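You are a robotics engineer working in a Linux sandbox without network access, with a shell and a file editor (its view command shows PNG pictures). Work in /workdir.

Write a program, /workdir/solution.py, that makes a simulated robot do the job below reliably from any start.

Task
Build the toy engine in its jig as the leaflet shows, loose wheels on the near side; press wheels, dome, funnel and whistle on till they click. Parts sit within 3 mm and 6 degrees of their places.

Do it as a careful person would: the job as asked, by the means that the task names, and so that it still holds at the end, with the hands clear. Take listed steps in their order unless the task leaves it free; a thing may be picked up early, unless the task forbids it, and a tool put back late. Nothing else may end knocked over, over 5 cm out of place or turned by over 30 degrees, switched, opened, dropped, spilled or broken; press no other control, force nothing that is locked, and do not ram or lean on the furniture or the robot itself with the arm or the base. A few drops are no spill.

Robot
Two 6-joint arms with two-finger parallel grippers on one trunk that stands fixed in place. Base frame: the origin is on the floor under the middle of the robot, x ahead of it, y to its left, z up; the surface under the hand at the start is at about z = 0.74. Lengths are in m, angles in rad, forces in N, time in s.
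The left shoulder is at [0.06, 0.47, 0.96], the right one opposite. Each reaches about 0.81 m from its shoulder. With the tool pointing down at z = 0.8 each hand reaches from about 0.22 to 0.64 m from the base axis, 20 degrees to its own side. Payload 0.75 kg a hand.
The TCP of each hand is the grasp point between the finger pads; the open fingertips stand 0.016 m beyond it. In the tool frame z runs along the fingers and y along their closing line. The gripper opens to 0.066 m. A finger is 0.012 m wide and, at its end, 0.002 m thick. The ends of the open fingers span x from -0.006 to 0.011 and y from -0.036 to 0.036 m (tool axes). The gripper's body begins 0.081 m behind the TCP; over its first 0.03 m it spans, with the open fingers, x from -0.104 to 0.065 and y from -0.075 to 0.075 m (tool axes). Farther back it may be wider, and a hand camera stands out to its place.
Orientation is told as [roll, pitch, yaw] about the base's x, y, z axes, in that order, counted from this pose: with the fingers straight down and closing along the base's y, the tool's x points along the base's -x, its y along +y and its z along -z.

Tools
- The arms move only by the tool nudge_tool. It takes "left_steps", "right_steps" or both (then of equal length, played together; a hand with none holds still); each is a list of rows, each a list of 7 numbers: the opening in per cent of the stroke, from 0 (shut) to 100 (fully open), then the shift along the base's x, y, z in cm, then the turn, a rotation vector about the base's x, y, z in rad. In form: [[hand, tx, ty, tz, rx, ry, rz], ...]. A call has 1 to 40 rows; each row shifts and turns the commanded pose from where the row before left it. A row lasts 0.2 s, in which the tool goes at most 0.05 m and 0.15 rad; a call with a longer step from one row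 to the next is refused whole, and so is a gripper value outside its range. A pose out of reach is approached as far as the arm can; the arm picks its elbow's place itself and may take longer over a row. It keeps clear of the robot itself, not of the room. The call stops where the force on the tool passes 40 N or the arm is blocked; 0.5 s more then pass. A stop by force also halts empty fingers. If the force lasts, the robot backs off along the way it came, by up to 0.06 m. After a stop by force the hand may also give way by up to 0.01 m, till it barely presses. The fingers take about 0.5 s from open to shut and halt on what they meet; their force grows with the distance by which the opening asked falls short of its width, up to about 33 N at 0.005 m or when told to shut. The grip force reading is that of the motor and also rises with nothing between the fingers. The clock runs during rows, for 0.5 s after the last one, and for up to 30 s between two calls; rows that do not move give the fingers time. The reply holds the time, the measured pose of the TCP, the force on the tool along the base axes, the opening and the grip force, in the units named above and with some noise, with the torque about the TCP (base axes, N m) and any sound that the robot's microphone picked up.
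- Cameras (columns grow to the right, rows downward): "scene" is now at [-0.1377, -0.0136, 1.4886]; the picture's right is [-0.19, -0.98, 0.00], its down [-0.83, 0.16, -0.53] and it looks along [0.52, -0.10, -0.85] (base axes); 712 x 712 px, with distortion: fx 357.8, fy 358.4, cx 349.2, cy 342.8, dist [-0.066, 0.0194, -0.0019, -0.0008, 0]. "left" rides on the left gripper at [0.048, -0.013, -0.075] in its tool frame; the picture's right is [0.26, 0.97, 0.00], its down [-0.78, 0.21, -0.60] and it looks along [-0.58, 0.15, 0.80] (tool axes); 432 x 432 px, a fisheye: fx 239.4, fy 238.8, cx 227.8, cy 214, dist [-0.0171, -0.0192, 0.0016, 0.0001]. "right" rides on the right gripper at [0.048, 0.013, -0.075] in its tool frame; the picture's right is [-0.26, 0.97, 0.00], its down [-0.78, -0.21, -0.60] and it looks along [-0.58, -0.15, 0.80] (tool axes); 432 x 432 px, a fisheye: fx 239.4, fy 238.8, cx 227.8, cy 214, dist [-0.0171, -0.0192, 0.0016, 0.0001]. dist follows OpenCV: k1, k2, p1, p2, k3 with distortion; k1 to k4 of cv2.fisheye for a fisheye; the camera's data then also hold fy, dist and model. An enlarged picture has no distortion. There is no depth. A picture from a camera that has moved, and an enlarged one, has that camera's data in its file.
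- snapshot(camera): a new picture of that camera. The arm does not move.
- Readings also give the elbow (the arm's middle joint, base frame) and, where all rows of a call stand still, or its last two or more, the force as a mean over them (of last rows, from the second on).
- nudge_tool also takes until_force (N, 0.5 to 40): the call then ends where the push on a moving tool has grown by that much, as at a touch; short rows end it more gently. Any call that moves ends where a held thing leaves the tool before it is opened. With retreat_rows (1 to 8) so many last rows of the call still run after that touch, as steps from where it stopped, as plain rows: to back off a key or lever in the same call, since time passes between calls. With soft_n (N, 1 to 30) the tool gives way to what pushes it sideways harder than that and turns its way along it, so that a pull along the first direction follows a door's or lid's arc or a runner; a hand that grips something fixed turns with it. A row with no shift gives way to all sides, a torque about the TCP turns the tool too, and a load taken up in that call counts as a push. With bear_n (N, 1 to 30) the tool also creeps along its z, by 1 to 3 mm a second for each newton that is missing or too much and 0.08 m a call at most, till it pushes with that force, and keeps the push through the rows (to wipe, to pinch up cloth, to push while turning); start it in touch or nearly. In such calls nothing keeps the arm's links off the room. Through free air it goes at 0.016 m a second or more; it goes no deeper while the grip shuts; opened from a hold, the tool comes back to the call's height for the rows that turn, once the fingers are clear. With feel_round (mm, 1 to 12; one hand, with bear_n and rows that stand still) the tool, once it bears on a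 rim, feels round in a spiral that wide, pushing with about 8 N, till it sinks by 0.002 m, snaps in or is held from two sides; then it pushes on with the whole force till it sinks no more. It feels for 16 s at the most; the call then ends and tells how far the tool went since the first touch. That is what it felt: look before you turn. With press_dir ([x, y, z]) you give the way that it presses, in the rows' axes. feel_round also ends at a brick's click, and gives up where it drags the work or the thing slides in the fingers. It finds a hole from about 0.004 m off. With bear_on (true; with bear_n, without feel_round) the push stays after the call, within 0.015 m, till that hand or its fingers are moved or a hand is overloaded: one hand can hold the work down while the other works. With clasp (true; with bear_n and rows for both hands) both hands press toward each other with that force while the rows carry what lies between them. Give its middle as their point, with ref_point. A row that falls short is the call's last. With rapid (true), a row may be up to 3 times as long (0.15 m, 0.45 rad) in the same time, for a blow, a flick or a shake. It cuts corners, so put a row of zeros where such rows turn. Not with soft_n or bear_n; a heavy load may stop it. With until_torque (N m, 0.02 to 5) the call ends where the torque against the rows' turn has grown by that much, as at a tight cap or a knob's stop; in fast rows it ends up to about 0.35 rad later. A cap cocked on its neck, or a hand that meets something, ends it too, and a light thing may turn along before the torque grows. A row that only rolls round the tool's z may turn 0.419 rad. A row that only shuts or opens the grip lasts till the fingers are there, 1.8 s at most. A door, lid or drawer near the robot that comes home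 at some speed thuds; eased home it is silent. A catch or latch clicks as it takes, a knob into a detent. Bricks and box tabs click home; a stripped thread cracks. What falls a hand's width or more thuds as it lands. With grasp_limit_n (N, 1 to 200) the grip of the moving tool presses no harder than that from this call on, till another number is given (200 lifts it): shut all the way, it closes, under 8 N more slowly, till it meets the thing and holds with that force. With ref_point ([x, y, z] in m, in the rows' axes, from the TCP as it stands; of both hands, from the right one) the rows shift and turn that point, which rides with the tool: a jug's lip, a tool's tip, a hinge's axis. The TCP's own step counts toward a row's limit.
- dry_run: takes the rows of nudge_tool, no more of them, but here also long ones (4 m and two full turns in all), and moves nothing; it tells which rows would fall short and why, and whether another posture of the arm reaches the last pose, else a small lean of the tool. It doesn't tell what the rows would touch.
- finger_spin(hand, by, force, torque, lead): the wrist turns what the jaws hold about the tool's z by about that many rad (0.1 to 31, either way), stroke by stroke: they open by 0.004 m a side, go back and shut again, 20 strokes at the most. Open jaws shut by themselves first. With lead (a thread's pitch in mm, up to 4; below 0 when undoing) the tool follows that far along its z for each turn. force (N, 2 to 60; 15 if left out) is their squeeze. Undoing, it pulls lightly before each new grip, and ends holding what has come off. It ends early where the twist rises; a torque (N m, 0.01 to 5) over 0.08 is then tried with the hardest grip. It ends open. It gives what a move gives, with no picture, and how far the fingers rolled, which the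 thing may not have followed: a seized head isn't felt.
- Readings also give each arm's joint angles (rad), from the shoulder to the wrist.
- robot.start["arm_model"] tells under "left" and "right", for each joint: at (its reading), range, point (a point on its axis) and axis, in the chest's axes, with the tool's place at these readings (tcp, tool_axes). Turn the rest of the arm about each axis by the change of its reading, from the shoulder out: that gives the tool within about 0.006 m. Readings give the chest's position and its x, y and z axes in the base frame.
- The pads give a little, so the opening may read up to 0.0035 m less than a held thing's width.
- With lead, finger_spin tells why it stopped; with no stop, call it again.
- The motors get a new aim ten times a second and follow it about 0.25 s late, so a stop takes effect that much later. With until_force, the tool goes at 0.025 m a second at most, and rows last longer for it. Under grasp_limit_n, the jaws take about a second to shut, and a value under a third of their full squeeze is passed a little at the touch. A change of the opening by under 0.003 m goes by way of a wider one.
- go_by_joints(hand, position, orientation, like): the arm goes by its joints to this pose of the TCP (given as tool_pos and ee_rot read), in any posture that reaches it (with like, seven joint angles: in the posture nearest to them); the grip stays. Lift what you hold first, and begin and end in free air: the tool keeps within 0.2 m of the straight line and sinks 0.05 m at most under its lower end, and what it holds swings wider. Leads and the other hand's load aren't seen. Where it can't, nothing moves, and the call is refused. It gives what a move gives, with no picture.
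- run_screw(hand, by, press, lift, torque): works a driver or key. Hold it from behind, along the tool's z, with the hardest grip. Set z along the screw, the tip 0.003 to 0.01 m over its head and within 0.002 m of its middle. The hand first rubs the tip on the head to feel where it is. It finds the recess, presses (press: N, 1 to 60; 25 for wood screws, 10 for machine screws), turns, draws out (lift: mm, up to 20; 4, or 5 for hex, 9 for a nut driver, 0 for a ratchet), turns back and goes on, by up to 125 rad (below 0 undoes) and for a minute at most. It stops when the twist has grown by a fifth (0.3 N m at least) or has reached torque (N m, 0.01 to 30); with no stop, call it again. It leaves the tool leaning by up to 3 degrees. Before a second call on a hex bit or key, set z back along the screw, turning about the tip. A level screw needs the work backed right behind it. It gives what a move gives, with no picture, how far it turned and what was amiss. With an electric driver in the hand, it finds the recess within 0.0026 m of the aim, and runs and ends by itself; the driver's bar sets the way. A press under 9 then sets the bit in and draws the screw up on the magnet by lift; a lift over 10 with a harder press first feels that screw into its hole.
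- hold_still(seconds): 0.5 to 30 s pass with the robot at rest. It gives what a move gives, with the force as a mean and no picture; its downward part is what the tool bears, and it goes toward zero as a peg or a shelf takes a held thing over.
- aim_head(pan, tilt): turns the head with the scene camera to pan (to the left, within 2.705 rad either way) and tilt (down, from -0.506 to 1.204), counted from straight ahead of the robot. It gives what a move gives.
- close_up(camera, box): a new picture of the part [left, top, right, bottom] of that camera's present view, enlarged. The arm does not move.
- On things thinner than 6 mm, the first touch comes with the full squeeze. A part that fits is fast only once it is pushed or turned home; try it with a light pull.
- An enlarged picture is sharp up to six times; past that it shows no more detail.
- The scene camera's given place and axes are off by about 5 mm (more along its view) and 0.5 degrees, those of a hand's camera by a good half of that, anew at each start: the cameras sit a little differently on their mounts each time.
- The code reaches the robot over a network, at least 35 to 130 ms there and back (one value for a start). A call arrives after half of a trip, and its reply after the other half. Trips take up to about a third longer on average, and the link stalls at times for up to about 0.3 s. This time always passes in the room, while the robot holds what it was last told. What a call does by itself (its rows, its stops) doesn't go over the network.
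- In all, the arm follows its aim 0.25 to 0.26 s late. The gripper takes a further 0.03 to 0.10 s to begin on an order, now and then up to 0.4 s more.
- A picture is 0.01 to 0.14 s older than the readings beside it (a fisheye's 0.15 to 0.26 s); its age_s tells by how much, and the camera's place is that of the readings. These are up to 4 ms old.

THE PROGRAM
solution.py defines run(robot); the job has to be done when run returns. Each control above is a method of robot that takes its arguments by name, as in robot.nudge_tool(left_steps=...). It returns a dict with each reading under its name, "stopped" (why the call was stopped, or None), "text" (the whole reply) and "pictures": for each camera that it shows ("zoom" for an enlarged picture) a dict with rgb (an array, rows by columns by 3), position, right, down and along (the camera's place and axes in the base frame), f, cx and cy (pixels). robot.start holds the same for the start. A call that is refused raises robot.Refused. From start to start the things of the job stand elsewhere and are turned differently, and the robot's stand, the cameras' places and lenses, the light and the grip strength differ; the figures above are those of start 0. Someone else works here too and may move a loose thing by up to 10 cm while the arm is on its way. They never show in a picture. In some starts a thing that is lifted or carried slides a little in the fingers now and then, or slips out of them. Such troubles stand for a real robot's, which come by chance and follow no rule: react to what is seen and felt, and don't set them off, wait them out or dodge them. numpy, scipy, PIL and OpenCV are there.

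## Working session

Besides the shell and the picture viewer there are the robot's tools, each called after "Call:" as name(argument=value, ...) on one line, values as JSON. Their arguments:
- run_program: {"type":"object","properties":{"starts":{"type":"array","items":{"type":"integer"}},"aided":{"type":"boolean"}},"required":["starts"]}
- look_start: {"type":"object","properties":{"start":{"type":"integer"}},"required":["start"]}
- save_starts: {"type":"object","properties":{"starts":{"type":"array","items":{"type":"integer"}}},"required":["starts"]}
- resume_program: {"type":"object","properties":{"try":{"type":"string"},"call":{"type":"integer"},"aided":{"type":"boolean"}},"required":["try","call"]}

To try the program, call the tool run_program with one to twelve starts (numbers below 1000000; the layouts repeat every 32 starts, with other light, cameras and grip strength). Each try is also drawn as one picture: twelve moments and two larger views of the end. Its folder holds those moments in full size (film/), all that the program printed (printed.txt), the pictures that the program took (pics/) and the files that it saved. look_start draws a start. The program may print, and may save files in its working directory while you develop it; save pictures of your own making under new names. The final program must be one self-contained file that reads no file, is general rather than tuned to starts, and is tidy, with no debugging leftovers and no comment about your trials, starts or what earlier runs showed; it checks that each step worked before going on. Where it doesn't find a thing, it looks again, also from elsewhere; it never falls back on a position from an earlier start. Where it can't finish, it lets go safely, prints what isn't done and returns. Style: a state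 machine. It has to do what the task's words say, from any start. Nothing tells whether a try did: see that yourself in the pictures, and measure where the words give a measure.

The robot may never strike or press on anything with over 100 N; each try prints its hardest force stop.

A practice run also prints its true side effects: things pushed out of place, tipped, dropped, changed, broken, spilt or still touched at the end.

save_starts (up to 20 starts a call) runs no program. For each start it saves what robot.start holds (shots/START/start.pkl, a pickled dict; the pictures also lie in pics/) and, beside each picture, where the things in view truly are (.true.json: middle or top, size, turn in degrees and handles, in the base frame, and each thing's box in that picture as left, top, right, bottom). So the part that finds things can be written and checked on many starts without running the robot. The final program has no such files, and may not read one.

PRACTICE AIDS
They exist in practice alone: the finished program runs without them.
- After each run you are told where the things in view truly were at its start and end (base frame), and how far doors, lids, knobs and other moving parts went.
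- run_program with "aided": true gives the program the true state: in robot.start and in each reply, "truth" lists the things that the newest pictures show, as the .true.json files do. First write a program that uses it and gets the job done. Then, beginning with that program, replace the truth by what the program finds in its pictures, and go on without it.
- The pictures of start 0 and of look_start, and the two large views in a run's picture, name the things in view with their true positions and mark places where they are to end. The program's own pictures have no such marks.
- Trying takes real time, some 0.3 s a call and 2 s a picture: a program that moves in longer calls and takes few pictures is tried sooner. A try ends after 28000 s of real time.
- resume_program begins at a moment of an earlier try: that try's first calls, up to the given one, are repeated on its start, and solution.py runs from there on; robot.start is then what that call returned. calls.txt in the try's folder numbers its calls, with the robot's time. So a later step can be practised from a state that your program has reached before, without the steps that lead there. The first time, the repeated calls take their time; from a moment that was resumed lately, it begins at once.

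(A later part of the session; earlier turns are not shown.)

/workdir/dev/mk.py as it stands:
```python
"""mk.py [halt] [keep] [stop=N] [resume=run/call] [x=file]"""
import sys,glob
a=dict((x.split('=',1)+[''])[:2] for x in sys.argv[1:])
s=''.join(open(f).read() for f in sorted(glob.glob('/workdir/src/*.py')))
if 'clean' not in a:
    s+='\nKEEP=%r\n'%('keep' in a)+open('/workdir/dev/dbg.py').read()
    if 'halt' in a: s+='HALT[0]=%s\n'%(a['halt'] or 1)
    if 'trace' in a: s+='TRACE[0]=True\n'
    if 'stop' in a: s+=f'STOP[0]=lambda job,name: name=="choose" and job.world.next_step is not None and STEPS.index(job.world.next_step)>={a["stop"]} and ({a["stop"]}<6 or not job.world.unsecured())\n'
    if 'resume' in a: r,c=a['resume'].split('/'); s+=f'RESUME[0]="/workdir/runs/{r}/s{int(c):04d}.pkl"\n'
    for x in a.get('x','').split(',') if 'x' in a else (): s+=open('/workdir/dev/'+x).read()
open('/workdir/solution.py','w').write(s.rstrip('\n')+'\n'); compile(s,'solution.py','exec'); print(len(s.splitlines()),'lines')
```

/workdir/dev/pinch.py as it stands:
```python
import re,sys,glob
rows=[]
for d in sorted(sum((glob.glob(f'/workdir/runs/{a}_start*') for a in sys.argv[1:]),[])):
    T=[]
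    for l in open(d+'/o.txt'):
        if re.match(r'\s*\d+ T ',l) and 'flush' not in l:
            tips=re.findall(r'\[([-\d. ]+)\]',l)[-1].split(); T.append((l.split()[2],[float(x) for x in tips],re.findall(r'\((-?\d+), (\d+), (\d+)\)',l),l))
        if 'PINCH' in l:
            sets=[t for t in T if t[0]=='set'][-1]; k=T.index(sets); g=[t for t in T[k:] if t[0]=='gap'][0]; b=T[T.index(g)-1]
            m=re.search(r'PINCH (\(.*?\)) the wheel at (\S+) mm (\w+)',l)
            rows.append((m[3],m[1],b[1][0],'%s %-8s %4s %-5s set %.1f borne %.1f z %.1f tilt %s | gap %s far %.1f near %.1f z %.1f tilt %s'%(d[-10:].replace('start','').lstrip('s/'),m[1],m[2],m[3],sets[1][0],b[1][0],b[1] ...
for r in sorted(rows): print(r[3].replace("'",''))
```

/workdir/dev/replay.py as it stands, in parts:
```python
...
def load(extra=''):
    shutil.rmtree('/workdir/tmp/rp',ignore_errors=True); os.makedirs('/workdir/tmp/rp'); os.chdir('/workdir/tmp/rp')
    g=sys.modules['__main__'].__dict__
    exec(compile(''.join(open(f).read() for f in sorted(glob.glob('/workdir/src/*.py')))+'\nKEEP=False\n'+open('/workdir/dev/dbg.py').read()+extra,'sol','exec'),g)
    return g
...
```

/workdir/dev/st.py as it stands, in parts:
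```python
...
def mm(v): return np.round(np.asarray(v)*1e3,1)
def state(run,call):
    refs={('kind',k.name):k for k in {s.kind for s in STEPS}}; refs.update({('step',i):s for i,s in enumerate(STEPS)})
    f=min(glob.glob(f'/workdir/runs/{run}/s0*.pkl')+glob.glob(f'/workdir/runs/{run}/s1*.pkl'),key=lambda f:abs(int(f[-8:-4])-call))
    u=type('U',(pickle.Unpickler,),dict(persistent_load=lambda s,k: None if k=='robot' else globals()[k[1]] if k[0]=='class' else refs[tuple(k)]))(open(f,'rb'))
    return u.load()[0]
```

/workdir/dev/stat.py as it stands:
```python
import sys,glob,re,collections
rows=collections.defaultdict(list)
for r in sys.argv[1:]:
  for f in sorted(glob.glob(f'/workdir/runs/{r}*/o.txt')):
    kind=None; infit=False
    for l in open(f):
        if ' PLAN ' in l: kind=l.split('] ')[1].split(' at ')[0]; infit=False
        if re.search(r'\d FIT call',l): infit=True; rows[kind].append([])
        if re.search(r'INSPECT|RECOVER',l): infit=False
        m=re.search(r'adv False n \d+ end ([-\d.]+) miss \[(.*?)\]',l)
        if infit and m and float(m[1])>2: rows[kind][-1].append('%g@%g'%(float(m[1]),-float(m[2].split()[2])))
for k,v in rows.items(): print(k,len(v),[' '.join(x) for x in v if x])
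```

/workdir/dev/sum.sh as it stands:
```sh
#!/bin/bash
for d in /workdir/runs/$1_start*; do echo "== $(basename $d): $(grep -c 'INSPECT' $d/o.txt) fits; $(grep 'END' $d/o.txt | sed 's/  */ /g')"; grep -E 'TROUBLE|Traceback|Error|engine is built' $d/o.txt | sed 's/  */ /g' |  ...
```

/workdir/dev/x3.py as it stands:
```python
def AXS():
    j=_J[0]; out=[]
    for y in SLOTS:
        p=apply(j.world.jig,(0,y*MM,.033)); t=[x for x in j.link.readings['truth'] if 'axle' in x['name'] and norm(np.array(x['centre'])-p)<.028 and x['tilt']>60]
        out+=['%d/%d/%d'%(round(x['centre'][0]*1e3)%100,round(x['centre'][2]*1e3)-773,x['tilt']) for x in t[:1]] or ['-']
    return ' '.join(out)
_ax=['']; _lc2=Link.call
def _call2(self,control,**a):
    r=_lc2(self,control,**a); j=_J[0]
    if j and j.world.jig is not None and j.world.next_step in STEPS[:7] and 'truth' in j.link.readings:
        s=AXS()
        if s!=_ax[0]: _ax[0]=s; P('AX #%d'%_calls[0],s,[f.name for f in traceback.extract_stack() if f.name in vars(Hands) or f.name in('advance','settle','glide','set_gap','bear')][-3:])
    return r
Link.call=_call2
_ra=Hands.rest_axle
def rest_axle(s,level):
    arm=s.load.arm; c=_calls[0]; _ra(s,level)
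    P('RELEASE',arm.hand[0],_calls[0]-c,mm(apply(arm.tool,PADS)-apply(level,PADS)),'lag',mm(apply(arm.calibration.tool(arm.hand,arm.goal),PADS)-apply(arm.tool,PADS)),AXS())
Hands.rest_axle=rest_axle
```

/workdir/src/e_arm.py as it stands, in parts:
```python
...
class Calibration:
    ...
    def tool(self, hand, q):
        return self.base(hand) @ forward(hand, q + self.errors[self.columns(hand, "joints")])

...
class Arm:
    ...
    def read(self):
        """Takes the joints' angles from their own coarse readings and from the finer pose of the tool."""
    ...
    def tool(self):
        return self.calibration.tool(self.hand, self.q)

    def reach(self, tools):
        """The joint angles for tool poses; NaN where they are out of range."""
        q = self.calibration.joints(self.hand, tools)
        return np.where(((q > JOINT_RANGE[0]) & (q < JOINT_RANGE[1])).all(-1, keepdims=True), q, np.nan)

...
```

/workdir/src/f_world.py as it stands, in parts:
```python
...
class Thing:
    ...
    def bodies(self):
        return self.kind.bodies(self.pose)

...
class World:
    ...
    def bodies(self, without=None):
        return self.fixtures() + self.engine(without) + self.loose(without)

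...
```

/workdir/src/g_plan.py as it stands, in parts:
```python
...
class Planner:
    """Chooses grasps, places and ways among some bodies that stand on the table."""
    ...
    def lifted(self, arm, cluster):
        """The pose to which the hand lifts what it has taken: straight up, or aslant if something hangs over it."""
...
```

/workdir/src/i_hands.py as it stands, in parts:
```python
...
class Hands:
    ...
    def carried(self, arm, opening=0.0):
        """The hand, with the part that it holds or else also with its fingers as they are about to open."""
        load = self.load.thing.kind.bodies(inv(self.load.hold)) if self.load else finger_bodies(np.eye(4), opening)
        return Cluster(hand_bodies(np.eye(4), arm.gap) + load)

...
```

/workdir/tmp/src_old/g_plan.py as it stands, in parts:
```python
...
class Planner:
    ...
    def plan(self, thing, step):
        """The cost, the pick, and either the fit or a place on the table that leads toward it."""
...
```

View /workdir/tmp/m.png

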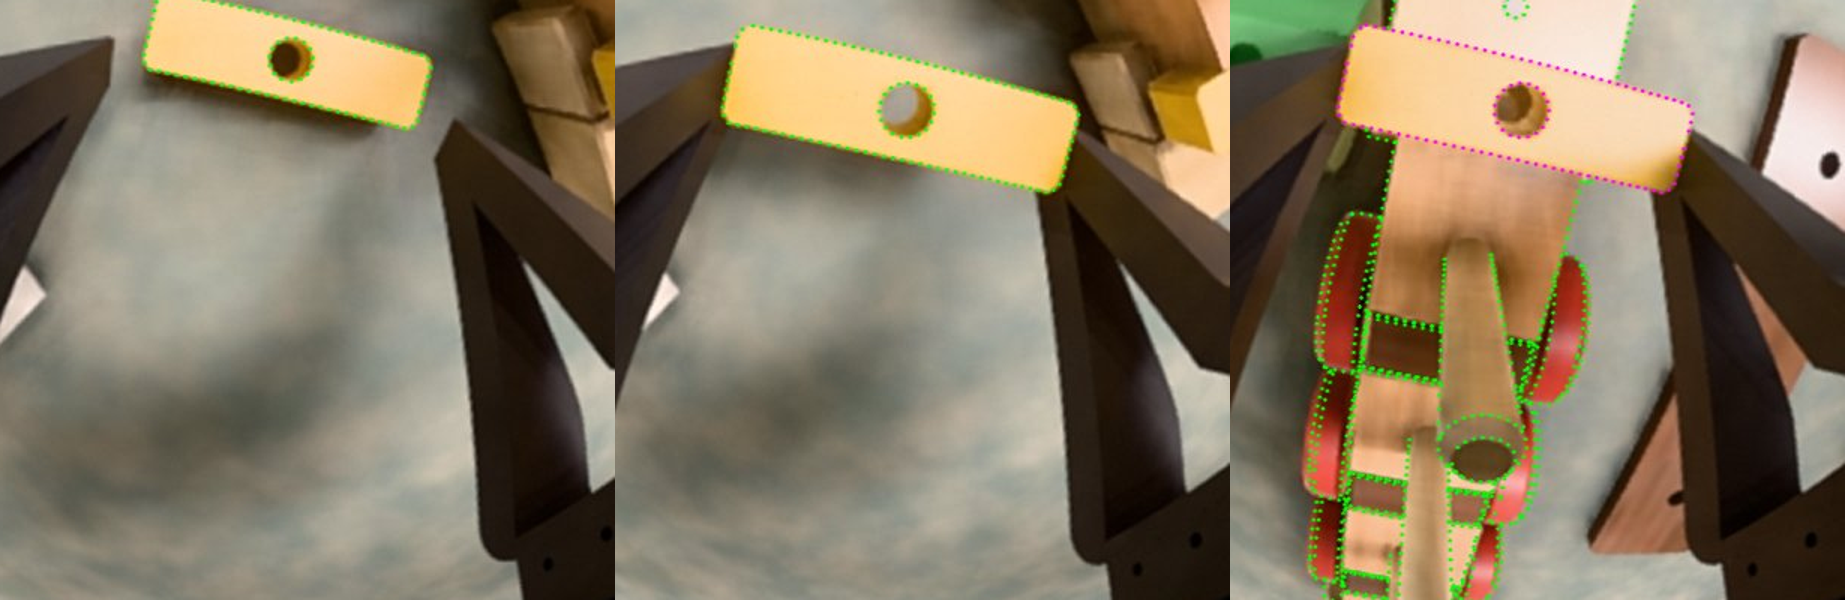

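```bash
cd /workdir; cat dev/plan_test.py | head -50; python3 dev/mk.py halt=8 x=x2.py,x3.py; Q=1 timeout 200 python3 dev/plan_test.py 4 | tail -3; python3 - <<'EOF'
import sys; sys.path.insert(0,'/workdir/dev')
print(open('/workdir/dev/st.py').read())
EOF
```

```text
exec(open('/workdir/dev/lib.py').read())
def layouts():
    S,W=pickle.load(open('/workdir/tmp/col.pkl','rb')); W=dict(W)
    for f in sorted(glob.glob('/workdir/runs/*/world.pkl')): W[int(f.split('/')[-2].split('start')[1])%32]=pickle.load(open(f,'rb'))
    return W
def fake_arms(jig):
    cal=Calibration(jig[:3,3]); arms=[]
    for h in HANDS:
        a=Arm.__new__(Arm); a.hand=h; a.calibration=cal; a.q=a.goal=a.reach(PARKING[h]); arms.append(a)
    return arms
def world_of(st):
    W=layouts(); w=World(); w.jig=W[st][0]; w.leaflet=W[st][1]; w.things=[Thing(kind_of(n),p) for n,p in W[st][2]]; return w
def lean(c): return round(np.degrees(np.arccos(-c.tool[2,2])))
def why(w,arms,t,step):
    pl=Planner(w,arms,w.bodies(t)); picks,fits=pl.fetches(t),pl.fits(step)
    return f'[at {t.middle[:2]} picks {np.isfinite(picks.bounds).sum()}/{len(picks.ranked(3))} fits {np.isfinite(fits.bounds).sum()}/{len(fits.ranked(3))}]'
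def simulate(w,arms):
    out=[]
    for step in STEPS:
        if step.kind is KEEPER and step.y>0:
            for s in STEPS[3:6]:
                c=Planner(w,arms,w.fixtures()+w.loose()+[b for t in w.things if t.step and t.step.y!=s.y for b in t.bodies]+[Body(JIG,w.jig)]).pinches(s)
                out.append('PINCH NOPLAN' if c is None else f'pinch {c.arm.hand[0]}{lean(c)} {c.cost:.1f}')
        for n in range(12):
            c=[t for t in w.things if t.kind is step.kind and not t.step]
            if not c: out.append(step.kind.name+' none'); break
            t0=time.time(); ahead=plan_ahead(w,arms) if step in (STEPS[0],STEPS[11]) else None; p=ahead or plan_step(w,arms,step)
            if p is None or n==11: t=c[0]; out.append(f'{step} NOPLAN '+why(w,arms,t,step)); t.step=step; t.pose=w.jig@step.place; break
            t=p.thing
            out.append(f'{t.kind.name[:3]} {p.pick.arm.hand[0]}{lean(p.pick)}>{lean(p.put)} {p.pick.cost:.1f}+{p.put.cost:.1f}'+('' if p.step else f' RAKE {p.raked.kind.name} {mm(p.stroke[:2]).round()} dip {np.degrees(np.arcsin(min(1,abs(p.put.place[2,0])))):.0f}' if p.raked else ' AHEAD' if ahead else ' REL' if t.kind is step.kind else ' CLEAR')+(' %.0fs'%(time.time()-t0) if time.time()-t0>4 else ''))
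            if p.step: t.step=step; t.pose=w.jig@step.place; break
            if p.raked:
                p.raked.pose=shifted(p.raked.pose,p.stroke)
                p.raked.relays+=1
            else: t.pose=p.put.place; t.relays+=1
    return out
if __name__=='__main__':
  t0=time.time(); print({k.name:len(grasps_of(k)) for k in KINDS},'%.1fs'%(time.time()-t0))
  for st in map(int,sys.argv[1:]):
    w=world_of(st); arms=fake_arms(w.jig); t0=time.time(); out=simulate(w,arms)
    print(st,w.jig[:2,3],'%.0fs'%(time.time()-t0),'rel',sum('REL' in o for o in out),'ahead',sum('AHEAD' in o for o in out),'clear',sum('CLEAR' in o for o in out),'; '.join(o for o in out if 'NOPLAN' in o or 'RAKE' in o or 'CLEAR' in o or 'AHEAD' in o or 'none' in o or max(map(float,__import__('re').findall(r'\d+\.\d',o)))>3.5) if os.environ.get('Q') else '; '.join(out),flush=True)
2782 lines
{'axle': 48, 'wheel': 32, 'keeper': 126, 'buffer beam': 84, 'footplate': 131, 'boiler': 283, 'smokebox': 84, 'cab': 64, 'roof': 32, 'dome': 32, 'funnel': 54, 'whistle': 32} 1.4s
4 [ 0.44 -0.15] 11s rel 3 ahead 0 clear 0 whe r36>54 0.8+4.3
"""loads a saved job state offline: exec this, then job=state('045_start4',391)"""
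exec(open('/workdir/dev/lib.py').read())
def mm(v): return np.round(np.asarray(v)*1e3,1)
def state(run,call):
    refs={('kind',k.name):k for k in {s.kind for s in STEPS}}; refs.update({('step',i):s for i,s in enumerate(STEPS)})
    f=min(glob.glob(f'/workdir/runs/{run}/s0*.pkl')+glob.glob(f'/workdir/runs/{run}/s1*.pkl'),key=lambda f:abs(int(f[-8:-4])-call))
    u=type('U',(pickle.Unpickler,),dict(persistent_load=lambda s,k: None if k=='robot' else globals()[k[1]] if k[0]=='class' else refs[tuple(k)]))(open(f,'rb'))
    return u.load()[0]
```

```bash
cd /workdir; cat > tmp/a.py <<'EOF'
exec(open('/workdir/dev/st.py').read())
import time
for f in sorted(glob.glob('/workdir/runs/054_start9/s*.pkl'))[3:60]:
    job=state('054_start9',int(f[-8:-4])); h=job.hands
    if h.load:
        arm=h.load.arm; c=job.plan.pick; arm.q=arm.reach(c.tool); t=time.time()
        out=Planner(job.world,job.arms,job.world.bodies(h.load.thing)).lifted(arm,h.carried(arm))
        print(f[-8:-4],h.load.thing.kind.name,mm(out[:3,3]-arm.tool[:3,3]),'%.2f'%(time.time()-t))
EOF
python3 tmp/a.py; cp -r src tmp/src_055
```

```text
0106 axle [ 0.  0. 40.] 0.01
0169 axle [ 0.  0. 40.] 0.01
0256 axle [ 0.  0. 40.] 0.01
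0336 wheel [ 0.  0. 40.] 0.01
0403 wheel [ 0.  0. 40.] 0.01
0491 wheel [ 0.  0. 40.] 0.01
0756 axle [ 0.  0. 40.] 0.01
0817 wheel [-14.1  14.1  40. ] 0.10
0842 wheel [-20.   0.  40.] 0.10
0896 axle [ 0.  0. 40.] 0.01
0954 wheel [ 0.  0. 40.] 0.01
1124 axle [ 0.  0. 40.] 0.01
1181 wheel [-20.   0.  40.] 0.10
1206 wheel [-20.   0.  40.] 0.10
1256 axle [ 0.  0. 40.] 0.01
1314 wheel [ 0.  0. 40.] 0.01
1418 keeper [ 0.  0. 40.] 0.01
1495 keeper [ 0.  0. 40.] 0.01
1566 keeper [ 0.  0. 40.] 0.01
1573 keeper [ 0.  0. 40.] 0.01
```

Call:
run_program(starts=[16,17,18,19,20,21,22,23,24,25,26,27], aided=true)

```text
start 16: the program ran to its end; ended at 2546 s after 1902 calls; force stops 0; side effects: none; picture: runs/055_start16/film.png
truly, at the start (base frame, m): wheeled axle middle [0.355, -0.067, 0.773], turned 151.0 degrees; walnut keeper middle [0.659, 0.123, 0.749], turned 6.0 degrees; wheeled axle middle [0.374, 0.326, 0.773], turned -128.0 degrees; walnut keeper middle [0.547, 0.303, 0.749], turned -128.0 degrees; wheeled axle middle [0.564, 0.24, 0.773], turned 102.0 degrees; walnut keeper middle [0.458, 0.33, 0.749], turned 80.0 degrees; yellow buffer beam middle [0.445, 0.018, 0.75], turned 97.0 degrees; yellow buffer beam middle [0.642, 0.191, 0.75], turned -146.0 degrees; walnut footplate middle [0.429, -0.296, 0.745], turned 98.0 degrees; green boiler middle [0.666, -0.049, 0.762], turned 149.0 degrees; black smokebox middle [0.717, -0.514, 0.762], turned 143.0 degrees; blue cab middle [0.506, -0.486, 0.773], turned 144.0 degrees; white cab roof middle [0.401, -0.483, 0.745], turned -139.0 degrees; loose red wheel middle [0.565, 0.082, 0.746], turned 64.0 degrees; loose red wheel middle [0.449, 0.165, 0.746], turned 44.0 degrees; loose red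 wheel middle [0.353, 0.185, 0.746], turned -32.0 degrees
truly, at the end (base frame, m): wheeled axle middle [0.531, -0.047, 0.773], turned -90.0 degrees; wheeled axle middle [0.53, -0.099, 0.773], turned -90.0 degrees; wheeled axle middle [0.53, -0.151, 0.773], turned 90.0 degrees; walnut keeper middle [0.531, -0.099, 0.788], turned 90.0 degrees; yellow buffer beam middle [0.529, 0.011, 0.788], turned 91.0 degrees; yellow buffer beam middle [0.53, -0.21, 0.788], turned -90.0 degrees; walnut footplate middle [0.529, -0.099, 0.803], turned -90.0 degrees; green boiler middle [0.529, -0.099, 0.83], turned -90.0 degrees; black smokebox middle [0.53, -0.177, 0.83], turned -90.0 degrees; blue cab middle [0.53, -0.021, 0.841], turned 0.0 degrees; white cab roof middle [0.53, -0.021, 0.879], turned 126.0 degrees; loose red wheel middle [0.503, -0.151, 0.773], turned -90.0 degrees; loose red wheel middle [0.503, -0.099, 0.773], turned 90.0 degrees; loose red wheel middle [0.504, -0.047, 0.773], turned 90.0 degrees; yellow dome middle [0.53, -0.125, 0.864], turned 47.0 degrees; black funnel middle [0.53, -0.177, 0.874], turned -10.0 degrees
Setback: the wheel at +52 mm has missed its axle.
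The engine is built.

start 17: the program ran to its end; ended at 1905 s after 1460 calls; force stops 0; side effects: none; picture: runs/055_start17/film.png
truly, at the start (base frame, m): wheeled axle middle [0.554, -0.035, 0.773], turned 94.0 degrees; walnut keeper middle [0.576, 0.035, 0.749], turned -158.0 degrees; wheeled axle middle [0.688, 0.123, 0.773], turned 49.0 degrees; walnut keeper middle [0.331, 0.234, 0.749], turned -46.0 degrees; wheeled axle middle [0.297, 0.356, 0.773], turned 127.0 degrees; walnut keeper middle [0.414, 0.178, 0.749], turned -127.0 degrees; yellow buffer beam middle [0.23, -0.009, 0.75], turned -169.0 degrees; yellow buffer beam middle [0.38, -0.017, 0.75], turned -158.0 degrees; walnut footplate middle [0.275, -0.179, 0.745], turned -128.0 degrees; green boiler middle [0.465, -0.59, 0.762], turned -162.0 degrees; black smokebox middle [0.554, -0.245, 0.762], turned -13.0 degrees; blue cab middle [0.473, -0.462, 0.773], turned 124.0 degrees; white cab roof middle [0.293, -0.394, 0.745], turned -130.0 degrees; loose red wheel middle [0.557, -0.139, 0.746], turned -106.0 degrees; loose red wheel middle [0.408, 0.101, 0.746], turned -80.0 degrees; loose red wheel middle [0.496, 0.2, 0.746], turned 49.0 degrees
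truly, at the end (base frame, m): wheeled axle middle [0.431, -0.097, 0.773], turned -90.0 degrees; walnut keeper middle [0.429, -0.201, 0.788], turned 90.0 degrees; wheeled axle middle [0.43, -0.201, 0.773], turned 90.0 degrees; walnut keeper middle [0.432, -0.149, 0.788], turned -90.0 degrees; wheeled axle middle [0.431, -0.149, 0.773], turned 90.0 degrees; walnut keeper middle [0.43, -0.098, 0.788], turned -90.0 degrees; yellow buffer beam middle [0.43, -0.039, 0.788], turned -89.0 degrees; yellow buffer beam middle [0.431, -0.259, 0.788], turned 90.0 degrees; walnut footplate middle [0.431, -0.15, 0.803], turned -90.0 degrees; green boiler middle [0.431, -0.15, 0.83], turned -90.0 degrees; black smokebox middle [0.431, -0.227, 0.83], turned 90.0 degrees; blue cab middle [0.43, -0.071, 0.841], turned 0.0 degrees; white cab roof middle [0.43, -0.072, 0.879], turned 35.0 degrees; loose red wheel middle [0.404, -0.149, 0.773], turned 90.0 degrees; loose red wheel middle [0.403, -0.097, 0.773], turned 90.0 degrees; loose red wheel middle [0.402, -0.201, 0.773], turned 90.0 degrees
The engine is built.

start 18: the program ran to its end; ended at 1698 s after 1336 calls; force stops 0; side effects: none; picture: runs/055_start18/film.png
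truly, at the start (base frame, m): wheeled axle middle [0.591, 0.215, 0.773], turned -100.0 degrees; walnut keeper middle [0.382, 0.272, 0.749], turned 137.0 degrees; wheeled axle middle [0.285, 0.087, 0.773], turned 145.0 degrees; walnut keeper middle [0.315, 0.243, 0.749], turned 75.0 degrees; wheeled axle middle [0.696, 0.405, 0.773], turned -67.0 degrees; walnut keeper middle [0.217, 0.083, 0.749], turned -74.0 degrees; yellow buffer beam middle [0.317, 0.324, 0.75], turned -147.0 degrees; yellow buffer beam middle [0.297, 0.461, 0.75], turned 83.0 degrees; walnut footplate middle [0.311, -0.082, 0.745], turned 97.0 degrees; green boiler middle [0.551, 0.076, 0.762], turned 99.0 degrees; black smokebox middle [0.56, -0.281, 0.762], turned -67.0 degrees; blue cab middle [0.42, -0.265, 0.773], turned -122.0 degrees; white cab roof middle [0.399, -0.388, 0.745], turned -127.0 degrees; loose red wheel middle [0.574, 0.346, 0.746], turned 83.0 degrees; loose red wheel middle [0.458, 0.35, 0.746], turned -37.0 degrees; loose red wheel middle [0.489, 0.445, 0.746], turned 39.0 degrees
truly, at the end (base frame, m): wheeled axle middle [0.431, 0.05, 0.773], turned 90.0 degrees; wheeled axle middle [0.43, 0.103, 0.773], turned 90.0 degrees; wheeled axle middle [0.431, -0.002, 0.773], turned 90.0 degrees; yellow buffer beam middle [0.43, 0.162, 0.788], turned -91.0 degrees; yellow buffer beam middle [0.43, -0.059, 0.788], turned 90.0 degrees; walnut footplate middle [0.43, 0.051, 0.803], turned -90.0 degrees; green boiler middle [0.43, 0.051, 0.83], turned 90.0 degrees; black smokebox middle [0.43, -0.027, 0.83], turned -90.0 degrees; blue cab middle [0.431, 0.129, 0.841], turned -180.0 degrees; white cab roof middle [0.43, 0.129, 0.879], turned 98.0 degrees; loose red wheel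 middle [0.403, -0.002, 0.773], turned 90.0 degrees; loose red wheel middle [0.403, 0.103, 0.773], turned -90.0 degrees; loose red wheel middle [0.404, 0.05, 0.773], turned 90.0 degrees; yellow dome middle [0.43, 0.025, 0.865], turned -72.0 degrees; black funnel middle [0.431, -0.027, 0.874], turned 110.0 degrees; red whistle middle [0.431, 0.129, 0.898], turned -122.0 degrees
The engine is built.

start 19: the program ran to its end; ended at 1833 s after 1454 calls; force stops 0; side effects: none; picture: runs/055_start19/film.png
truly, at the start (base frame, m): wheeled axle middle [0.62, 0.27, 0.773], turned 42.0 degrees; walnut keeper middle [0.582, -0.034, 0.749], turned 161.0 degrees; wheeled axle middle [0.705, 0.333, 0.773], turned -123.0 degrees; walnut keeper middle [0.533, -0.052, 0.749], turned 142.0 degrees; wheeled axle middle [0.433, 0.311, 0.773], turned -163.0 degrees; walnut keeper middle [0.272, 0.314, 0.749], turned 91.0 degrees; yellow buffer beam middle [0.576, -0.142, 0.75], turned 119.0 degrees; yellow buffer beam middle [0.318, 0.091, 0.75], turned -7.0 degrees; walnut footplate middle [0.371, -0.126, 0.745], turned -90.0 degrees; green boiler middle [0.533, -0.276, 0.762], turned -158.0 degrees; black smokebox middle [0.672, -0.458, 0.762], turned -79.0 degrees; blue cab middle [0.408, -0.314, 0.773], turned 149.0 degrees; white cab roof middle [0.644, -0.265, 0.745], turned 179.0 degrees; loose red wheel middle [0.468, 0.217, 0.746], turned -91.0 degrees; loose red wheel middle [0.325, 0.244, 0.746], turned -115.0 degrees; loose red wheel middle [0.531, 0.25, 0.746], turned 164.0 degrees
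truly, at the end (base frame, m): wheeled axle middle [0.479, -0.051, 0.773], turned -90.0 degrees; walnut keeper middle [0.479, -0.05, 0.788], turned 90.0 degrees; wheeled axle middle [0.481, -0.103, 0.773], turned 90.0 degrees; walnut keeper middle [0.481, -0.103, 0.788], turned 90.0 degrees; wheeled axle middle [0.48, 0.002, 0.773], turned -90.0 degrees; walnut keeper middle [0.48, 0.002, 0.788], turned -90.0 degrees; yellow buffer beam middle [0.481, -0.161, 0.788], turned -90.0 degrees; yellow buffer beam middle [0.48, 0.06, 0.788], turned -90.0 degrees; walnut footplate middle [0.48, -0.05, 0.803], turned 90.0 degrees; green boiler middle [0.481, -0.05, 0.83], turned -90.0 degrees; black smokebox middle [0.481, -0.128, 0.83], turned -91.0 degrees; blue cab middle [0.48, 0.027, 0.841], turned 90.0 degrees; white cab roof middle [0.48, 0.028, 0.879], turned -164.0 degrees; loose red wheel middle [0.452, 0.002, 0.773], turned -90.0 degrees; loose red wheel middle [0.452, -0.051, 0.773], turned -90.0 degrees; loose red wheel middle [0.454, -0.103, 0.773], turned -90.0 degrees
The engine is built.

start 20: the program ran to its end; ended at 1803 s after 1471 calls; force stops 0; side effects: none; picture: runs/055_start20/film.png
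truly, at the start (base frame, m): wheeled axle middle [0.665, 0.419, 0.773], turned -136.0 degrees; walnut keeper middle [0.351, 0.415, 0.749], turned 114.0 degrees; wheeled axle middle [0.581, 0.498, 0.773], turned 27.0 degrees; walnut keeper middle [0.694, 0.336, 0.749], turned 119.0 degrees; wheeled axle middle [0.579, 0.178, 0.773], turned 128.0 degrees; walnut keeper middle [0.3, 0.351, 0.749], turned -126.0 degrees; yellow buffer beam middle [0.271, 0.464, 0.75], turned -57.0 degrees; yellow buffer beam middle [0.51, 0.294, 0.75], turned 18.0 degrees; walnut footplate middle [0.288, 0.06, 0.745], turned -127.0 degrees; green boiler middle [0.536, -0.12, 0.762], turned 26.0 degrees; black smokebox middle [0.255, -0.322, 0.762], turned 99.0 degrees; blue cab middle [0.325, -0.199, 0.773], turned 168.0 degrees; white cab roof middle [0.553, 0.029, 0.745], turned 44.0 degrees; loose red wheel middle [0.317, 0.25, 0.746], turned 102.0 degrees; loose red wheel middle [0.488, 0.382, 0.746], turned -147.0 degrees; loose red wheel middle [0.37, 0.535, 0.746], turned -81.0 degrees
truly, at the end (base frame, m): wheeled axle middle [0.43, -0.003, 0.773], turned 90.0 degrees; wheeled axle middle [0.432, 0.102, 0.773], turned -90.0 degrees; wheeled axle middle [0.429, 0.049, 0.773], turned 90.0 degrees; yellow buffer beam middle [0.429, -0.061, 0.788], turned 90.0 degrees; yellow buffer beam middle [0.431, 0.16, 0.788], turned -90.0 degrees; walnut footplate middle [0.43, 0.049, 0.803], turned 90.0 degrees; green boiler middle [0.43, 0.05, 0.83], turned 90.0 degrees; black smokebox middle [0.429, -0.029, 0.83], turned -92.0 degrees; blue cab middle [0.43, 0.127, 0.841], turned 0.0 degrees; white cab roof middle [0.431, 0.128, 0.879], turned 116.0 degrees; loose red wheel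 middle [0.403, -0.003, 0.773], turned 90.0 degrees; loose red wheel middle [0.404, 0.102, 0.773], turned -90.0 degrees; loose red wheel middle [0.402, 0.049, 0.773], turned -90.0 degrees; yellow dome middle [0.43, 0.023, 0.864], turned -90.0 degrees; black funnel middle [0.43, -0.029, 0.874], turned -159.0 degrees; red whistle middle [0.431, 0.127, 0.898], turned 62.0 degrees
Setback: the axle is not where it was.
Setback: the axle at +52 mm does not show in its place.
The engine is built.

start 21: the program ran to its end; ended at 1765 s after 1410 calls; force stops 0; side effects: none; picture: runs/055_start21/film.png
truly, at the start (base frame, m): wheeled axle middle [0.555, 0.187, 0.773], turned -13.0 degrees; walnut keeper middle [0.614, 0.065, 0.749], turned -124.0 degrees; wheeled axle middle [0.63, 0.187, 0.773], turned 91.0 degrees; walnut keeper middle [0.377, 0.127, 0.749], turned 18.0 degrees; wheeled axle middle [0.463, 0.187, 0.773], turned 81.0 degrees; walnut keeper middle [0.583, 0.354, 0.749], turned 70.0 degrees; yellow buffer beam middle [0.522, 0.001, 0.75], turned -35.0 degrees; yellow buffer beam middle [0.384, 0.465, 0.75], turned -99.0 degrees; walnut footplate middle [0.288, -0.12, 0.745], turned -92.0 degrees; green boiler middle [0.551, -0.172, 0.762], turned -145.0 degrees; black smokebox middle [0.309, -0.308, 0.762], turned 133.0 degrees; blue cab middle [0.444, -0.561, 0.773], turned -30.0 degrees; white cab roof middle [0.445, -0.362, 0.745], turned -46.0 degrees; loose red wheel middle [0.314, 0.133, 0.746], turned -135.0 degrees; loose red wheel middle [0.336, 0.28, 0.746], turned 132.0 degrees; loose red wheel middle [0.27, 0.435, 0.746], turned -177.0 degrees
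truly, at the end (base frame, m): wheeled axle middle [0.43, -0.049, 0.773], turned -90.0 degrees; walnut keeper middle [0.432, -0.101, 0.788], turned 90.0 degrees; wheeled axle middle [0.431, -0.101, 0.773], turned -90.0 degrees; walnut keeper middle [0.432, 0.003, 0.788], turned 90.0 degrees; wheeled axle middle [0.432, 0.003, 0.773], turned 90.0 degrees; walnut keeper middle [0.429, -0.049, 0.788], turned 90.0 degrees; yellow buffer beam middle [0.431, -0.159, 0.788], turned 90.0 degrees; yellow buffer beam middle [0.431, 0.061, 0.788], turned 90.0 degrees; walnut footplate middle [0.431, -0.05, 0.803], turned -90.0 degrees; green boiler middle [0.431, -0.049, 0.83], turned -90.0 degrees; black smokebox middle [0.43, -0.128, 0.83], turned -90.0 degrees; blue cab middle [0.431, 0.029, 0.841], turned -90.0 degrees; white cab roof middle [0.431, 0.029, 0.879], turned -164.0 degrees; loose red wheel middle [0.405, 0.003, 0.773], turned -90.0 degrees; loose red wheel middle [0.403, -0.049, 0.773], turned 90.0 degrees; loose red wheel middle [0.404, -0.101, 0.773], turned -90.0 degrees
The engine is built.

start 22: the program ran to its end; ended at 1764 s after 1427 calls; force stops 0; side effects: none; picture: runs/055_start22/film.png
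truly, at the start (base frame, m): wheeled axle middle [0.547, 0.176, 0.773], turned -97.0 degrees; walnut keeper middle [0.236, 0.096, 0.749], turned -92.0 degrees; wheeled axle middle [0.539, 0.298, 0.773], turned -164.0 degrees; walnut keeper middle [0.514, -0.03, 0.749], turned 71.0 degrees; wheeled axle middle [0.496, 0.396, 0.773], turned -97.0 degrees; walnut keeper middle [0.592, -0.012, 0.749], turned 31.0 degrees; yellow buffer beam middle [0.343, 0.035, 0.75], turned 105.0 degrees; yellow buffer beam middle [0.423, 0.434, 0.75], turned 162.0 degrees; walnut footplate middle [0.297, -0.123, 0.745], turned 88.0 degrees; green boiler middle [0.534, -0.101, 0.762], turned 20.0 degrees; black smokebox middle [0.38, -0.237, 0.762], turned 74.0 degrees; blue cab middle [0.501, -0.23, 0.773], turned 138.0 degrees; white cab roof middle [0.566, -0.451, 0.745], turned -130.0 degrees; loose red wheel middle [0.351, 0.139, 0.746], turned -66.0 degrees; loose red wheel middle [0.438, 0.23, 0.746], turned -64.0 degrees; loose red wheel middle [0.321, 0.26, 0.746], turned 169.0 degrees
truly, at the end (base frame, m): wheeled axle middle [0.429, -0.101, 0.773], turned -90.0 degrees; walnut keeper middle [0.429, 0.002, 0.788], turned 90.0 degrees; wheeled axle middle [0.43, -0.049, 0.773], turned 90.0 degrees; walnut keeper middle [0.428, -0.101, 0.788], turned -90.0 degrees; wheeled axle middle [0.43, 0.003, 0.773], turned -90.0 degrees; yellow buffer beam middle [0.431, 0.061, 0.788], turned 89.0 degrees; yellow buffer beam middle [0.43, -0.16, 0.788], turned 90.0 degrees; walnut footplate middle [0.43, -0.05, 0.803], turned 90.0 degrees; green boiler middle [0.43, -0.05, 0.83], turned 90.0 degrees; black smokebox middle [0.43, -0.127, 0.83], turned 90.0 degrees; blue cab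 middle [0.431, 0.029, 0.841], turned 89.0 degrees; white cab roof middle [0.43, 0.029, 0.879], turned 90.0 degrees; loose red wheel middle [0.403, 0.002, 0.773], turned 90.0 degrees; loose red wheel middle [0.402, -0.101, 0.773], turned 90.0 degrees; loose red wheel middle [0.403, -0.049, 0.773], turned -90.0 degrees; yellow dome middle [0.43, -0.076, 0.864], turned -149.0 degrees
The engine is built.

start 23: the program ran to its end; ended at 1952 s after 1587 calls; force stops 0; side effects: none; picture: runs/055_start23/film.png
truly, at the start (base frame, m): wheeled axle middle [0.614, 0.131, 0.773], turned -140.0 degrees; walnut keeper middle [0.6, 0.06, 0.749], turned -60.0 degrees; wheeled axle middle [0.648, 0.207, 0.773], turned -12.0 degrees; walnut keeper middle [0.348, 0.041, 0.749], turned -141.0 degrees; wheeled axle middle [0.247, 0.141, 0.773], turned 35.0 degrees; walnut keeper middle [0.224, 0.05, 0.749], turned 34.0 degrees; yellow buffer beam middle [0.382, -0.049, 0.75], turned -1.0 degrees; yellow buffer beam middle [0.207, -0.091, 0.75], turned -10.0 degrees; walnut footplate middle [0.277, -0.136, 0.745], turned 89.0 degrees; green boiler middle [0.351, -0.429, 0.762], turned 5.0 degrees; black smokebox middle [0.483, -0.416, 0.762], turned 28.0 degrees; blue cab middle [0.558, -0.076, 0.773], turned 9.0 degrees; white cab roof middle [0.367, -0.218, 0.745], turned 74.0 degrees; loose red wheel middle [0.489, 0.126, 0.746], turned 61.0 degrees; loose red wheel middle [0.338, 0.243, 0.746], turned 157.0 degrees; loose red wheel middle [0.51, 0.211, 0.746], turned -133.0 degrees
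truly, at the end (base frame, m): wheeled axle middle [0.43, -0.1, 0.773], turned 89.0 degrees; walnut keeper middle [0.429, -0.152, 0.788], turned -90.0 degrees; wheeled axle middle [0.43, -0.152, 0.773], turned -90.0 degrees; walnut keeper middle [0.432, -0.048, 0.788], turned -90.0 degrees; wheeled axle middle [0.431, -0.048, 0.773], turned 90.0 degrees; walnut keeper middle [0.429, -0.1, 0.788], turned 90.0 degrees; yellow buffer beam middle [0.429, -0.211, 0.788], turned -90.0 degrees; yellow buffer beam middle [0.43, 0.01, 0.788], turned -91.0 degrees; walnut footplate middle [0.43, -0.1, 0.803], turned 90.0 degrees; green boiler middle [0.429, -0.101, 0.83], turned 90.0 degrees; black smokebox middle [0.43, -0.178, 0.83], turned 90.0 degrees; blue cab middle [0.43, -0.022, 0.841], turned 90.0 degrees; white cab roof middle [0.43, -0.022, 0.879], turned 162.0 degrees; loose red wheel middle [0.403, -0.099, 0.773], turned 89.0 degrees; loose red wheel middle [0.404, -0.048, 0.773], turned -90.0 degrees; loose red wheel middle [0.403, -0.152, 0.773], turned -90.0 degrees
Setback: the axle for the wheel at -52 mm does not show.
The engine is built.

start 24: the program ran to its end; ended at 1749 s after 1469 calls; force stops 0; side effects: none; picture: runs/055_start24/film.png
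truly, at the start (base frame, m): wheeled axle middle [0.671, 0.208, 0.773], turned 89.0 degrees; walnut keeper middle [0.325, 0.123, 0.749], turned -48.0 degrees; wheeled axle middle [0.289, 0.261, 0.773], turned 169.0 degrees; walnut keeper middle [0.478, 0.303, 0.749], turned -30.0 degrees; wheeled axle middle [0.596, 0.087, 0.773], turned 72.0 degrees; walnut keeper middle [0.415, 0.403, 0.749], turned 155.0 degrees; yellow buffer beam middle [0.411, 0.006, 0.75], turned 145.0 degrees; yellow buffer beam middle [0.573, 0.227, 0.75], turned -168.0 degrees; walnut footplate middle [0.311, -0.096, 0.745], turned -77.0 degrees; green boiler middle [0.665, -0.181, 0.762], turned 96.0 degrees; black smokebox middle [0.43, -0.351, 0.762], turned 28.0 degrees; blue cab middle [0.323, -0.351, 0.773], turned 109.0 degrees; white cab roof middle [0.569, -0.108, 0.745], turned 58.0 degrees; loose red wheel middle [0.428, 0.083, 0.746], turned -51.0 degrees; loose red wheel middle [0.386, 0.197, 0.746], turned 154.0 degrees; loose red wheel middle [0.678, 0.281, 0.746], turned 17.0 degrees
truly, at the end (base frame, m): wheeled axle middle [0.479, -0.1, 0.773], turned -90.0 degrees; walnut keeper middle [0.481, -0.048, 0.788], turned -90.0 degrees; wheeled axle middle [0.481, -0.048, 0.773], turned -90.0 degrees; walnut keeper middle [0.48, -0.1, 0.788], turned -90.0 degrees; wheeled axle middle [0.478, -0.152, 0.773], turned -90.0 degrees; walnut keeper middle [0.479, -0.152, 0.788], turned 90.0 degrees; yellow buffer beam middle [0.48, -0.21, 0.788], turned 90.0 degrees; yellow buffer beam middle [0.479, 0.01, 0.788], turned 90.0 degrees; walnut footplate middle [0.48, -0.1, 0.803], turned -90.0 degrees; green boiler middle [0.479, -0.1, 0.83], turned 90.0 degrees; black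 smokebox middle [0.48, -0.178, 0.83], turned 89.0 degrees; blue cab middle [0.479, -0.022, 0.841], turned 0.0 degrees; white cab roof middle [0.479, -0.022, 0.879], turned -36.0 degrees; loose red wheel middle [0.453, -0.048, 0.773], turned -90.0 degrees; loose red wheel middle [0.451, -0.1, 0.773], turned -90.0 degrees; loose red wheel middle [0.451, -0.152, 0.773], turned 90.0 degrees
Setback: the cab has not come up in the fingers as it was taken.
The engine is built.

start 25: the program ran to its end; ended at 2448 s after 1917 calls; force stops 0; side effects: none; picture: runs/055_start25/film.png
truly, at the start (base frame, m): wheeled axle middle [0.33, 0.227, 0.773], turned -16.0 degrees; walnut keeper middle [0.399, 0.067, 0.749], turned -78.0 degrees; wheeled axle middle [0.605, 0.403, 0.773], turned -93.0 degrees; walnut keeper middle [0.318, 0.134, 0.749], turned 59.0 degrees; wheeled axle middle [0.409, 0.289, 0.773], turned 173.0 degrees; walnut keeper middle [0.35, 0.387, 0.749], turned -77.0 degrees; yellow buffer beam middle [0.564, 0.06, 0.75], turned 85.0 degrees; yellow buffer beam middle [0.334, 0.301, 0.75], turned 144.0 degrees; walnut footplate middle [0.342, -0.112, 0.745], turned 39.0 degrees; green boiler middle [0.587, -0.206, 0.762], turned -53.0 degrees; black smokebox middle [0.475, -0.426, 0.762], turned -105.0 degrees; blue cab middle [0.455, -0.279, 0.773], turned -132.0 degrees; white cab roof middle [0.572, -0.021, 0.745], turned -47.0 degrees; loose red wheel middle [0.624, 0.289, 0.746], turned 79.0 degrees; loose red wheel middle [0.498, 0.436, 0.746], turned 63.0 degrees; loose red wheel middle [0.355, 0.466, 0.746], turned -146.0 degrees
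truly, at the end (base frame, m): wheeled axle middle [0.481, -0.001, 0.773], turned -90.0 degrees; wheeled axle middle [0.482, 0.051, 0.773], turned 90.0 degrees; wheeled axle middle [0.48, -0.053, 0.773], turned 90.0 degrees; yellow buffer beam middle [0.481, -0.112, 0.788], turned 90.0 degrees; yellow buffer beam middle [0.481, 0.109, 0.788], turned -90.0 degrees; walnut footplate middle [0.481, -0.001, 0.803], turned -90.0 degrees; green boiler middle [0.481, -0.001, 0.83], turned -90.0 degrees; black smokebox middle [0.481, -0.079, 0.83], turned -90.0 degrees; blue cab middle [0.481, 0.077, 0.841], turned 0.0 degrees; white cab roof middle [0.48, 0.077, 0.879], turned 141.0 degrees; loose red wheel middle [0.453, -0.053, 0.773], turned -90.0 degrees; loose red wheel middle [0.455, 0.051, 0.773], turned 90.0 degrees; loose red wheel middle [0.454, -0.001, 0.773], turned -90.0 degrees; yellow dome middle [0.481, -0.027, 0.864], turned -114.0 degrees; black funnel middle [0.481, -0.079, 0.874], turned -143.0 degrees; red whistle middle [0.481, 0.077, 0.898], turned 79.0 degrees
Setback: the axle is not in the fingers as it was.
Setback: the axle does not lie as it was set down.
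Setback: the axle is not in the fingers as it was.
Setback: the axle does not lie as it was set down.
Setback: the axle at +52 mm does not show in its place.
Setback: the axle at +52 mm does not show in its place.
The engine is built.

start 26: the program ran to its end; ended at 2305 s after 1734 calls; force stops 0; side effects: none; picture: runs/055_start26/film.png
truly, at the start (base frame, m): wheeled axle middle [0.367, 0.336, 0.773], turned 173.0 degrees; wheeled axle middle [0.587, 0.223, 0.773], turned -23.0 degrees; walnut keeper middle [0.475, 0.282, 0.749], turned -175.0 degrees; wheeled axle middle [0.702, 0.248, 0.773], turned 55.0 degrees; walnut keeper middle [0.409, 0.118, 0.749], turned 163.0 degrees; yellow buffer beam middle [0.458, 0.345, 0.75], turned -110.0 degrees; yellow buffer beam middle [0.349, 0.189, 0.75], turned -126.0 degrees; walnut footplate middle [0.5, -0.304, 0.745], turned -173.0 degrees; green boiler middle [0.618, -0.101, 0.762], turned -157.0 degrees; black smokebox middle [0.5, -0.434, 0.762], turned -143.0 degrees; blue cab middle [0.297, -0.358, 0.773], turned 103.0 degrees; white cab roof middle [0.7, -0.411, 0.745], turned -123.0 degrees; loose red wheel middle [0.346, 0.031, 0.746], turned 178.0 degrees; loose red wheel middle [0.461, 0.184, 0.746], turned -147.0 degrees; loose red wheel middle [0.602, 0.298, 0.746], turned -173.0 degrees; black funnel middle [0.467, -0.516, 0.762], turned 162.0 degrees
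truly, at the end (base frame, m): wheeled axle middle [0.479, 0.002, 0.773], turned 90.0 degrees; wheeled axle middle [0.48, -0.05, 0.773], turned -90.0 degrees; wheeled axle middle [0.48, -0.101, 0.773], turned 90.0 degrees; yellow buffer beam middle [0.479, -0.16, 0.788], turned -90.0 degrees; yellow buffer beam middle [0.48, 0.061, 0.788], turned -90.0 degrees; walnut footplate middle [0.48, -0.05, 0.803], turned 90.0 degrees; green boiler middle [0.481, -0.05, 0.83], turned -90.0 degrees; black smokebox middle [0.48, -0.127, 0.83], turned -91.0 degrees; blue cab middle [0.48, 0.028, 0.841], turned -1.0 degrees; white cab roof middle [0.481, 0.029, 0.879], turned -89.0 degrees; loose red wheel middle [0.452, 0.002, 0.773], turned -90.0 degrees; loose red wheel middle [0.453, -0.05, 0.773], turned 90.0 degrees; loose red wheel middle [0.453, -0.101, 0.773], turned 90.0 degrees; yellow dome middle [0.48, -0.075, 0.864], turned -143.0 degrees; black funnel middle [0.48, -0.127, 0.874], turned -154.0 degrees; red whistle middle [0.48, 0.029, 0.898], turned 179.0 degrees
Setback: the axle at -52 mm does not show in its place.
Setback: the wheel at +52 mm has missed its axle.
The engine is built.

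start 27: the program ran to its end; ended at 1955 s after 1624 calls; force stops 0; side effects: none; picture: runs/055_start27/film.png
truly, at the start (base frame, m): wheeled axle middle [0.51, 0.386, 0.773], turned 173.0 degrees; walnut keeper middle [0.284, -0.023, 0.749], turned -58.0 degrees; wheeled axle middle [0.413, 0.39, 0.773], turned -47.0 degrees; walnut keeper middle [0.558, 0.077, 0.749], turned -79.0 degrees; wheeled axle middle [0.648, 0.175, 0.773], turned 143.0 degrees; walnut keeper middle [0.284, 0.419, 0.749], turned -73.0 degrees; yellow buffer beam middle [0.607, 0.244, 0.75], turned 93.0 degrees; yellow buffer beam middle [0.38, 0.029, 0.75], turned 50.0 degrees; walnut footplate middle [0.293, -0.281, 0.745], turned 87.0 degrees; green boiler middle [0.687, -0.281, 0.762], turned -152.0 degrees; black smokebox middle [0.356, -0.105, 0.762], turned -97.0 degrees; blue cab middle [0.438, -0.471, 0.773], turned -11.0 degrees; white cab roof middle [0.569, -0.024, 0.745], turned 173.0 degrees; loose red wheel middle [0.361, 0.113, 0.746], turned -40.0 degrees; loose red wheel middle [0.386, 0.202, 0.746], turned -171.0 degrees; loose red wheel middle [0.3, 0.241, 0.746], turned -26.0 degrees
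truly, at the end (base frame, m): wheeled axle middle [0.481, 0.001, 0.773], turned 90.0 degrees; wheeled axle middle [0.481, 0.053, 0.773], turned -90.0 degrees; wheeled axle middle [0.48, -0.051, 0.773], turned 90.0 degrees; yellow buffer beam middle [0.48, -0.11, 0.788], turned 90.0 degrees; yellow buffer beam middle [0.481, 0.111, 0.788], turned -90.0 degrees; walnut footplate middle [0.481, 0.001, 0.803], turned -90.0 degrees; green boiler middle [0.481, 0.001, 0.83], turned -90.0 degrees; black smokebox middle [0.481, -0.077, 0.83], turned -90.0 degrees; blue cab middle [0.48, 0.079, 0.841], turned 90.0 degrees; white cab roof middle [0.481, 0.079, 0.879], turned 125.0 degrees; loose red wheel middle [0.453, -0.051, 0.773], turned 90.0 degrees; loose red wheel middle [0.454, 0.053, 0.773], turned -90.0 degrees; loose red wheel middle [0.454, 0.001, 0.773], turned 90.0 degrees; yellow dome middle [0.481, -0.025, 0.864], turned -88.0 degrees; black funnel middle [0.481, -0.077, 0.874], turned 143.0 degrees; red whistle middle [0.481, 0.079, 0.898], turned 131.0 degrees
The engine is built.
```

```bash
cd /workdir; bash dev/sum.sh 055 8 | grep -v "^==.*19 fits" | cut -c1-120; python3 dev/pinch.py 055 | cut -c1-120 | (head -6; echo ...; tail -3); python3 dev/stat.py 055; ls runs/055_start17/film; python3 -c "
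from PIL import Image
im=Image.open('runs/055_start17/film.png'); print(im.size)"
```

```text
== 055_start16: 20 fits; 2545 END calls 1902 views 330 real 2133 cpu 133
 861 TROUBLE the wheel at +52 mm has missed its axle
== 055_start20: 20 fits; 1802 END calls 1471 views 248 real 1662 cpu 102
 168 TROUBLE the axle is not where it was
 242 TROUBLE the axle at +52 mm does not show in its place
== 055_start23: 20 fits; 1952 END calls 1587 views 268 real 1741 cpu 103
 663 TROUBLE the axle for the wheel at -52 mm does not show
1434 TROUBLE the cab has not come up in the fingers as it was taken
== 055_start25: 21 fits; 2448 END calls 1917 views 335 real 2218 cpu 203
 580 TROUBLE the axle is not in the fingers as it was
 609 TROUBLE the axle does not lie as it was set down
 679 TROUBLE the axle is not in the fingers as it was
 707 TROUBLE the axle does not lie as it was set down
 787 TROUBLE the axle at +52 mm does not show in its place
 884 TROUBLE the axle at +52 mm does not show in its place
== 055_start26: 21 fits; 2305 END calls 1734 views 309 real 2138 cpu 262
 655 TROUBLE the axle at -52 mm does not show in its place
 902 TROUBLE the wheel at +52 mm has missed its axle
55_19 ()         +0 True  set 23.9 borne 23.5 z 54.1 tilt 87 | gap 61.6 far 22.4 near -35.0 z 31.9 tilt [89, 89]
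55_18 ()        +52 True  set 25.0 borne 23.7 z 53.8 tilt 89 | gap 63.2 far 23.2 near -36.0 z 32.8 tilt [90, 90]
55_24 ()        -52 True  set 24.4 borne 23.8 z 53.5 tilt 89 | gap 61.1 far 22.5 near -35.1 z 33.4 tilt [90, 90]
55_23 ()         +0 True  set 24.1 borne 23.9 z 53.8 tilt 89 | gap 61.8 far 22.9 near -35.2 z 33.3 tilt [90, 90]
55_26 ()         +0 True  set 24.9 borne 24.1 z 54.5 tilt 89 | gap 62.7 far 23.6 near -35.4 z 33.2 tilt [90, 90]
55_24 ()        +52 True  set 25.1 borne 24.4 z 53.0 tilt 88 | gap 62.4 far 23.7 near -35.2 z 32.2 tilt [90, 90]
...
axle 45 ['6@10.3', '6@9.2', '6@10.7', '6@9.5', '42@49.6', '6@9.2', '42@48', '42@49.6', '6@10.8', '6@10.1', '13.5@14.5', '6@9.1', '6@13 42@43.8']
wheel 39 []
keeper 36 ['14@20 9.5@9.9 9.5@10.2', '14@16.5 14@16.2', '14@17', '14@17', '14@18.5', '14@19.3 14@19.1', '14@17.2', '14@18.5', '14@17.8', '14@17.2', '14@17.3', '14@19 9.5@10.4 9.5@10.6', '14@21', '14@17.5 14@17.4', '14@18.8', '14@18.8', '14@18.5', '14@18.8 9.5@10.1 9.5@10.2', '14@19.3 14@19.7']
buffer beam 24 ['15@22.6 15@20.9', '15@20.5', '10@14.7', '10@14.5 10@14.5 10@12.7 10@14.8 10@14.3', '10@14.2', '10@15 10@15.3', '15@20.2']
footplate 12 ['91@95.8 91@93.7', '66.7@72.4 66.7@72.1', '91@96.6 91@96.2 66.7@78.5 66.7@73 66.7@72.7', '91@93.6']
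boiler 12 ['49.2@54.6', '49.2@50.2 24.6@26.9']
smokebox 12 ['39@42.6', '39@43.1']
cab 13 ['81@81.9', '81@82.7', '39@40.1', '81@87.4', '81@86.8 81@87 46.5@46.7']
roof 12 ['15@15.1']
dome 12 ['5.2@7.6']
funnel 12 []
whistle 12 ['5@12.2']
00_0s.png
01_58s.png
02_125s.png
03_207s.png
04_324s.png
05_503s.png
06_691s.png
07_901s.png
08_1116s.png
09_1373s.png
10_1690s.png
11_1905s.png
(1280, 1000)
```

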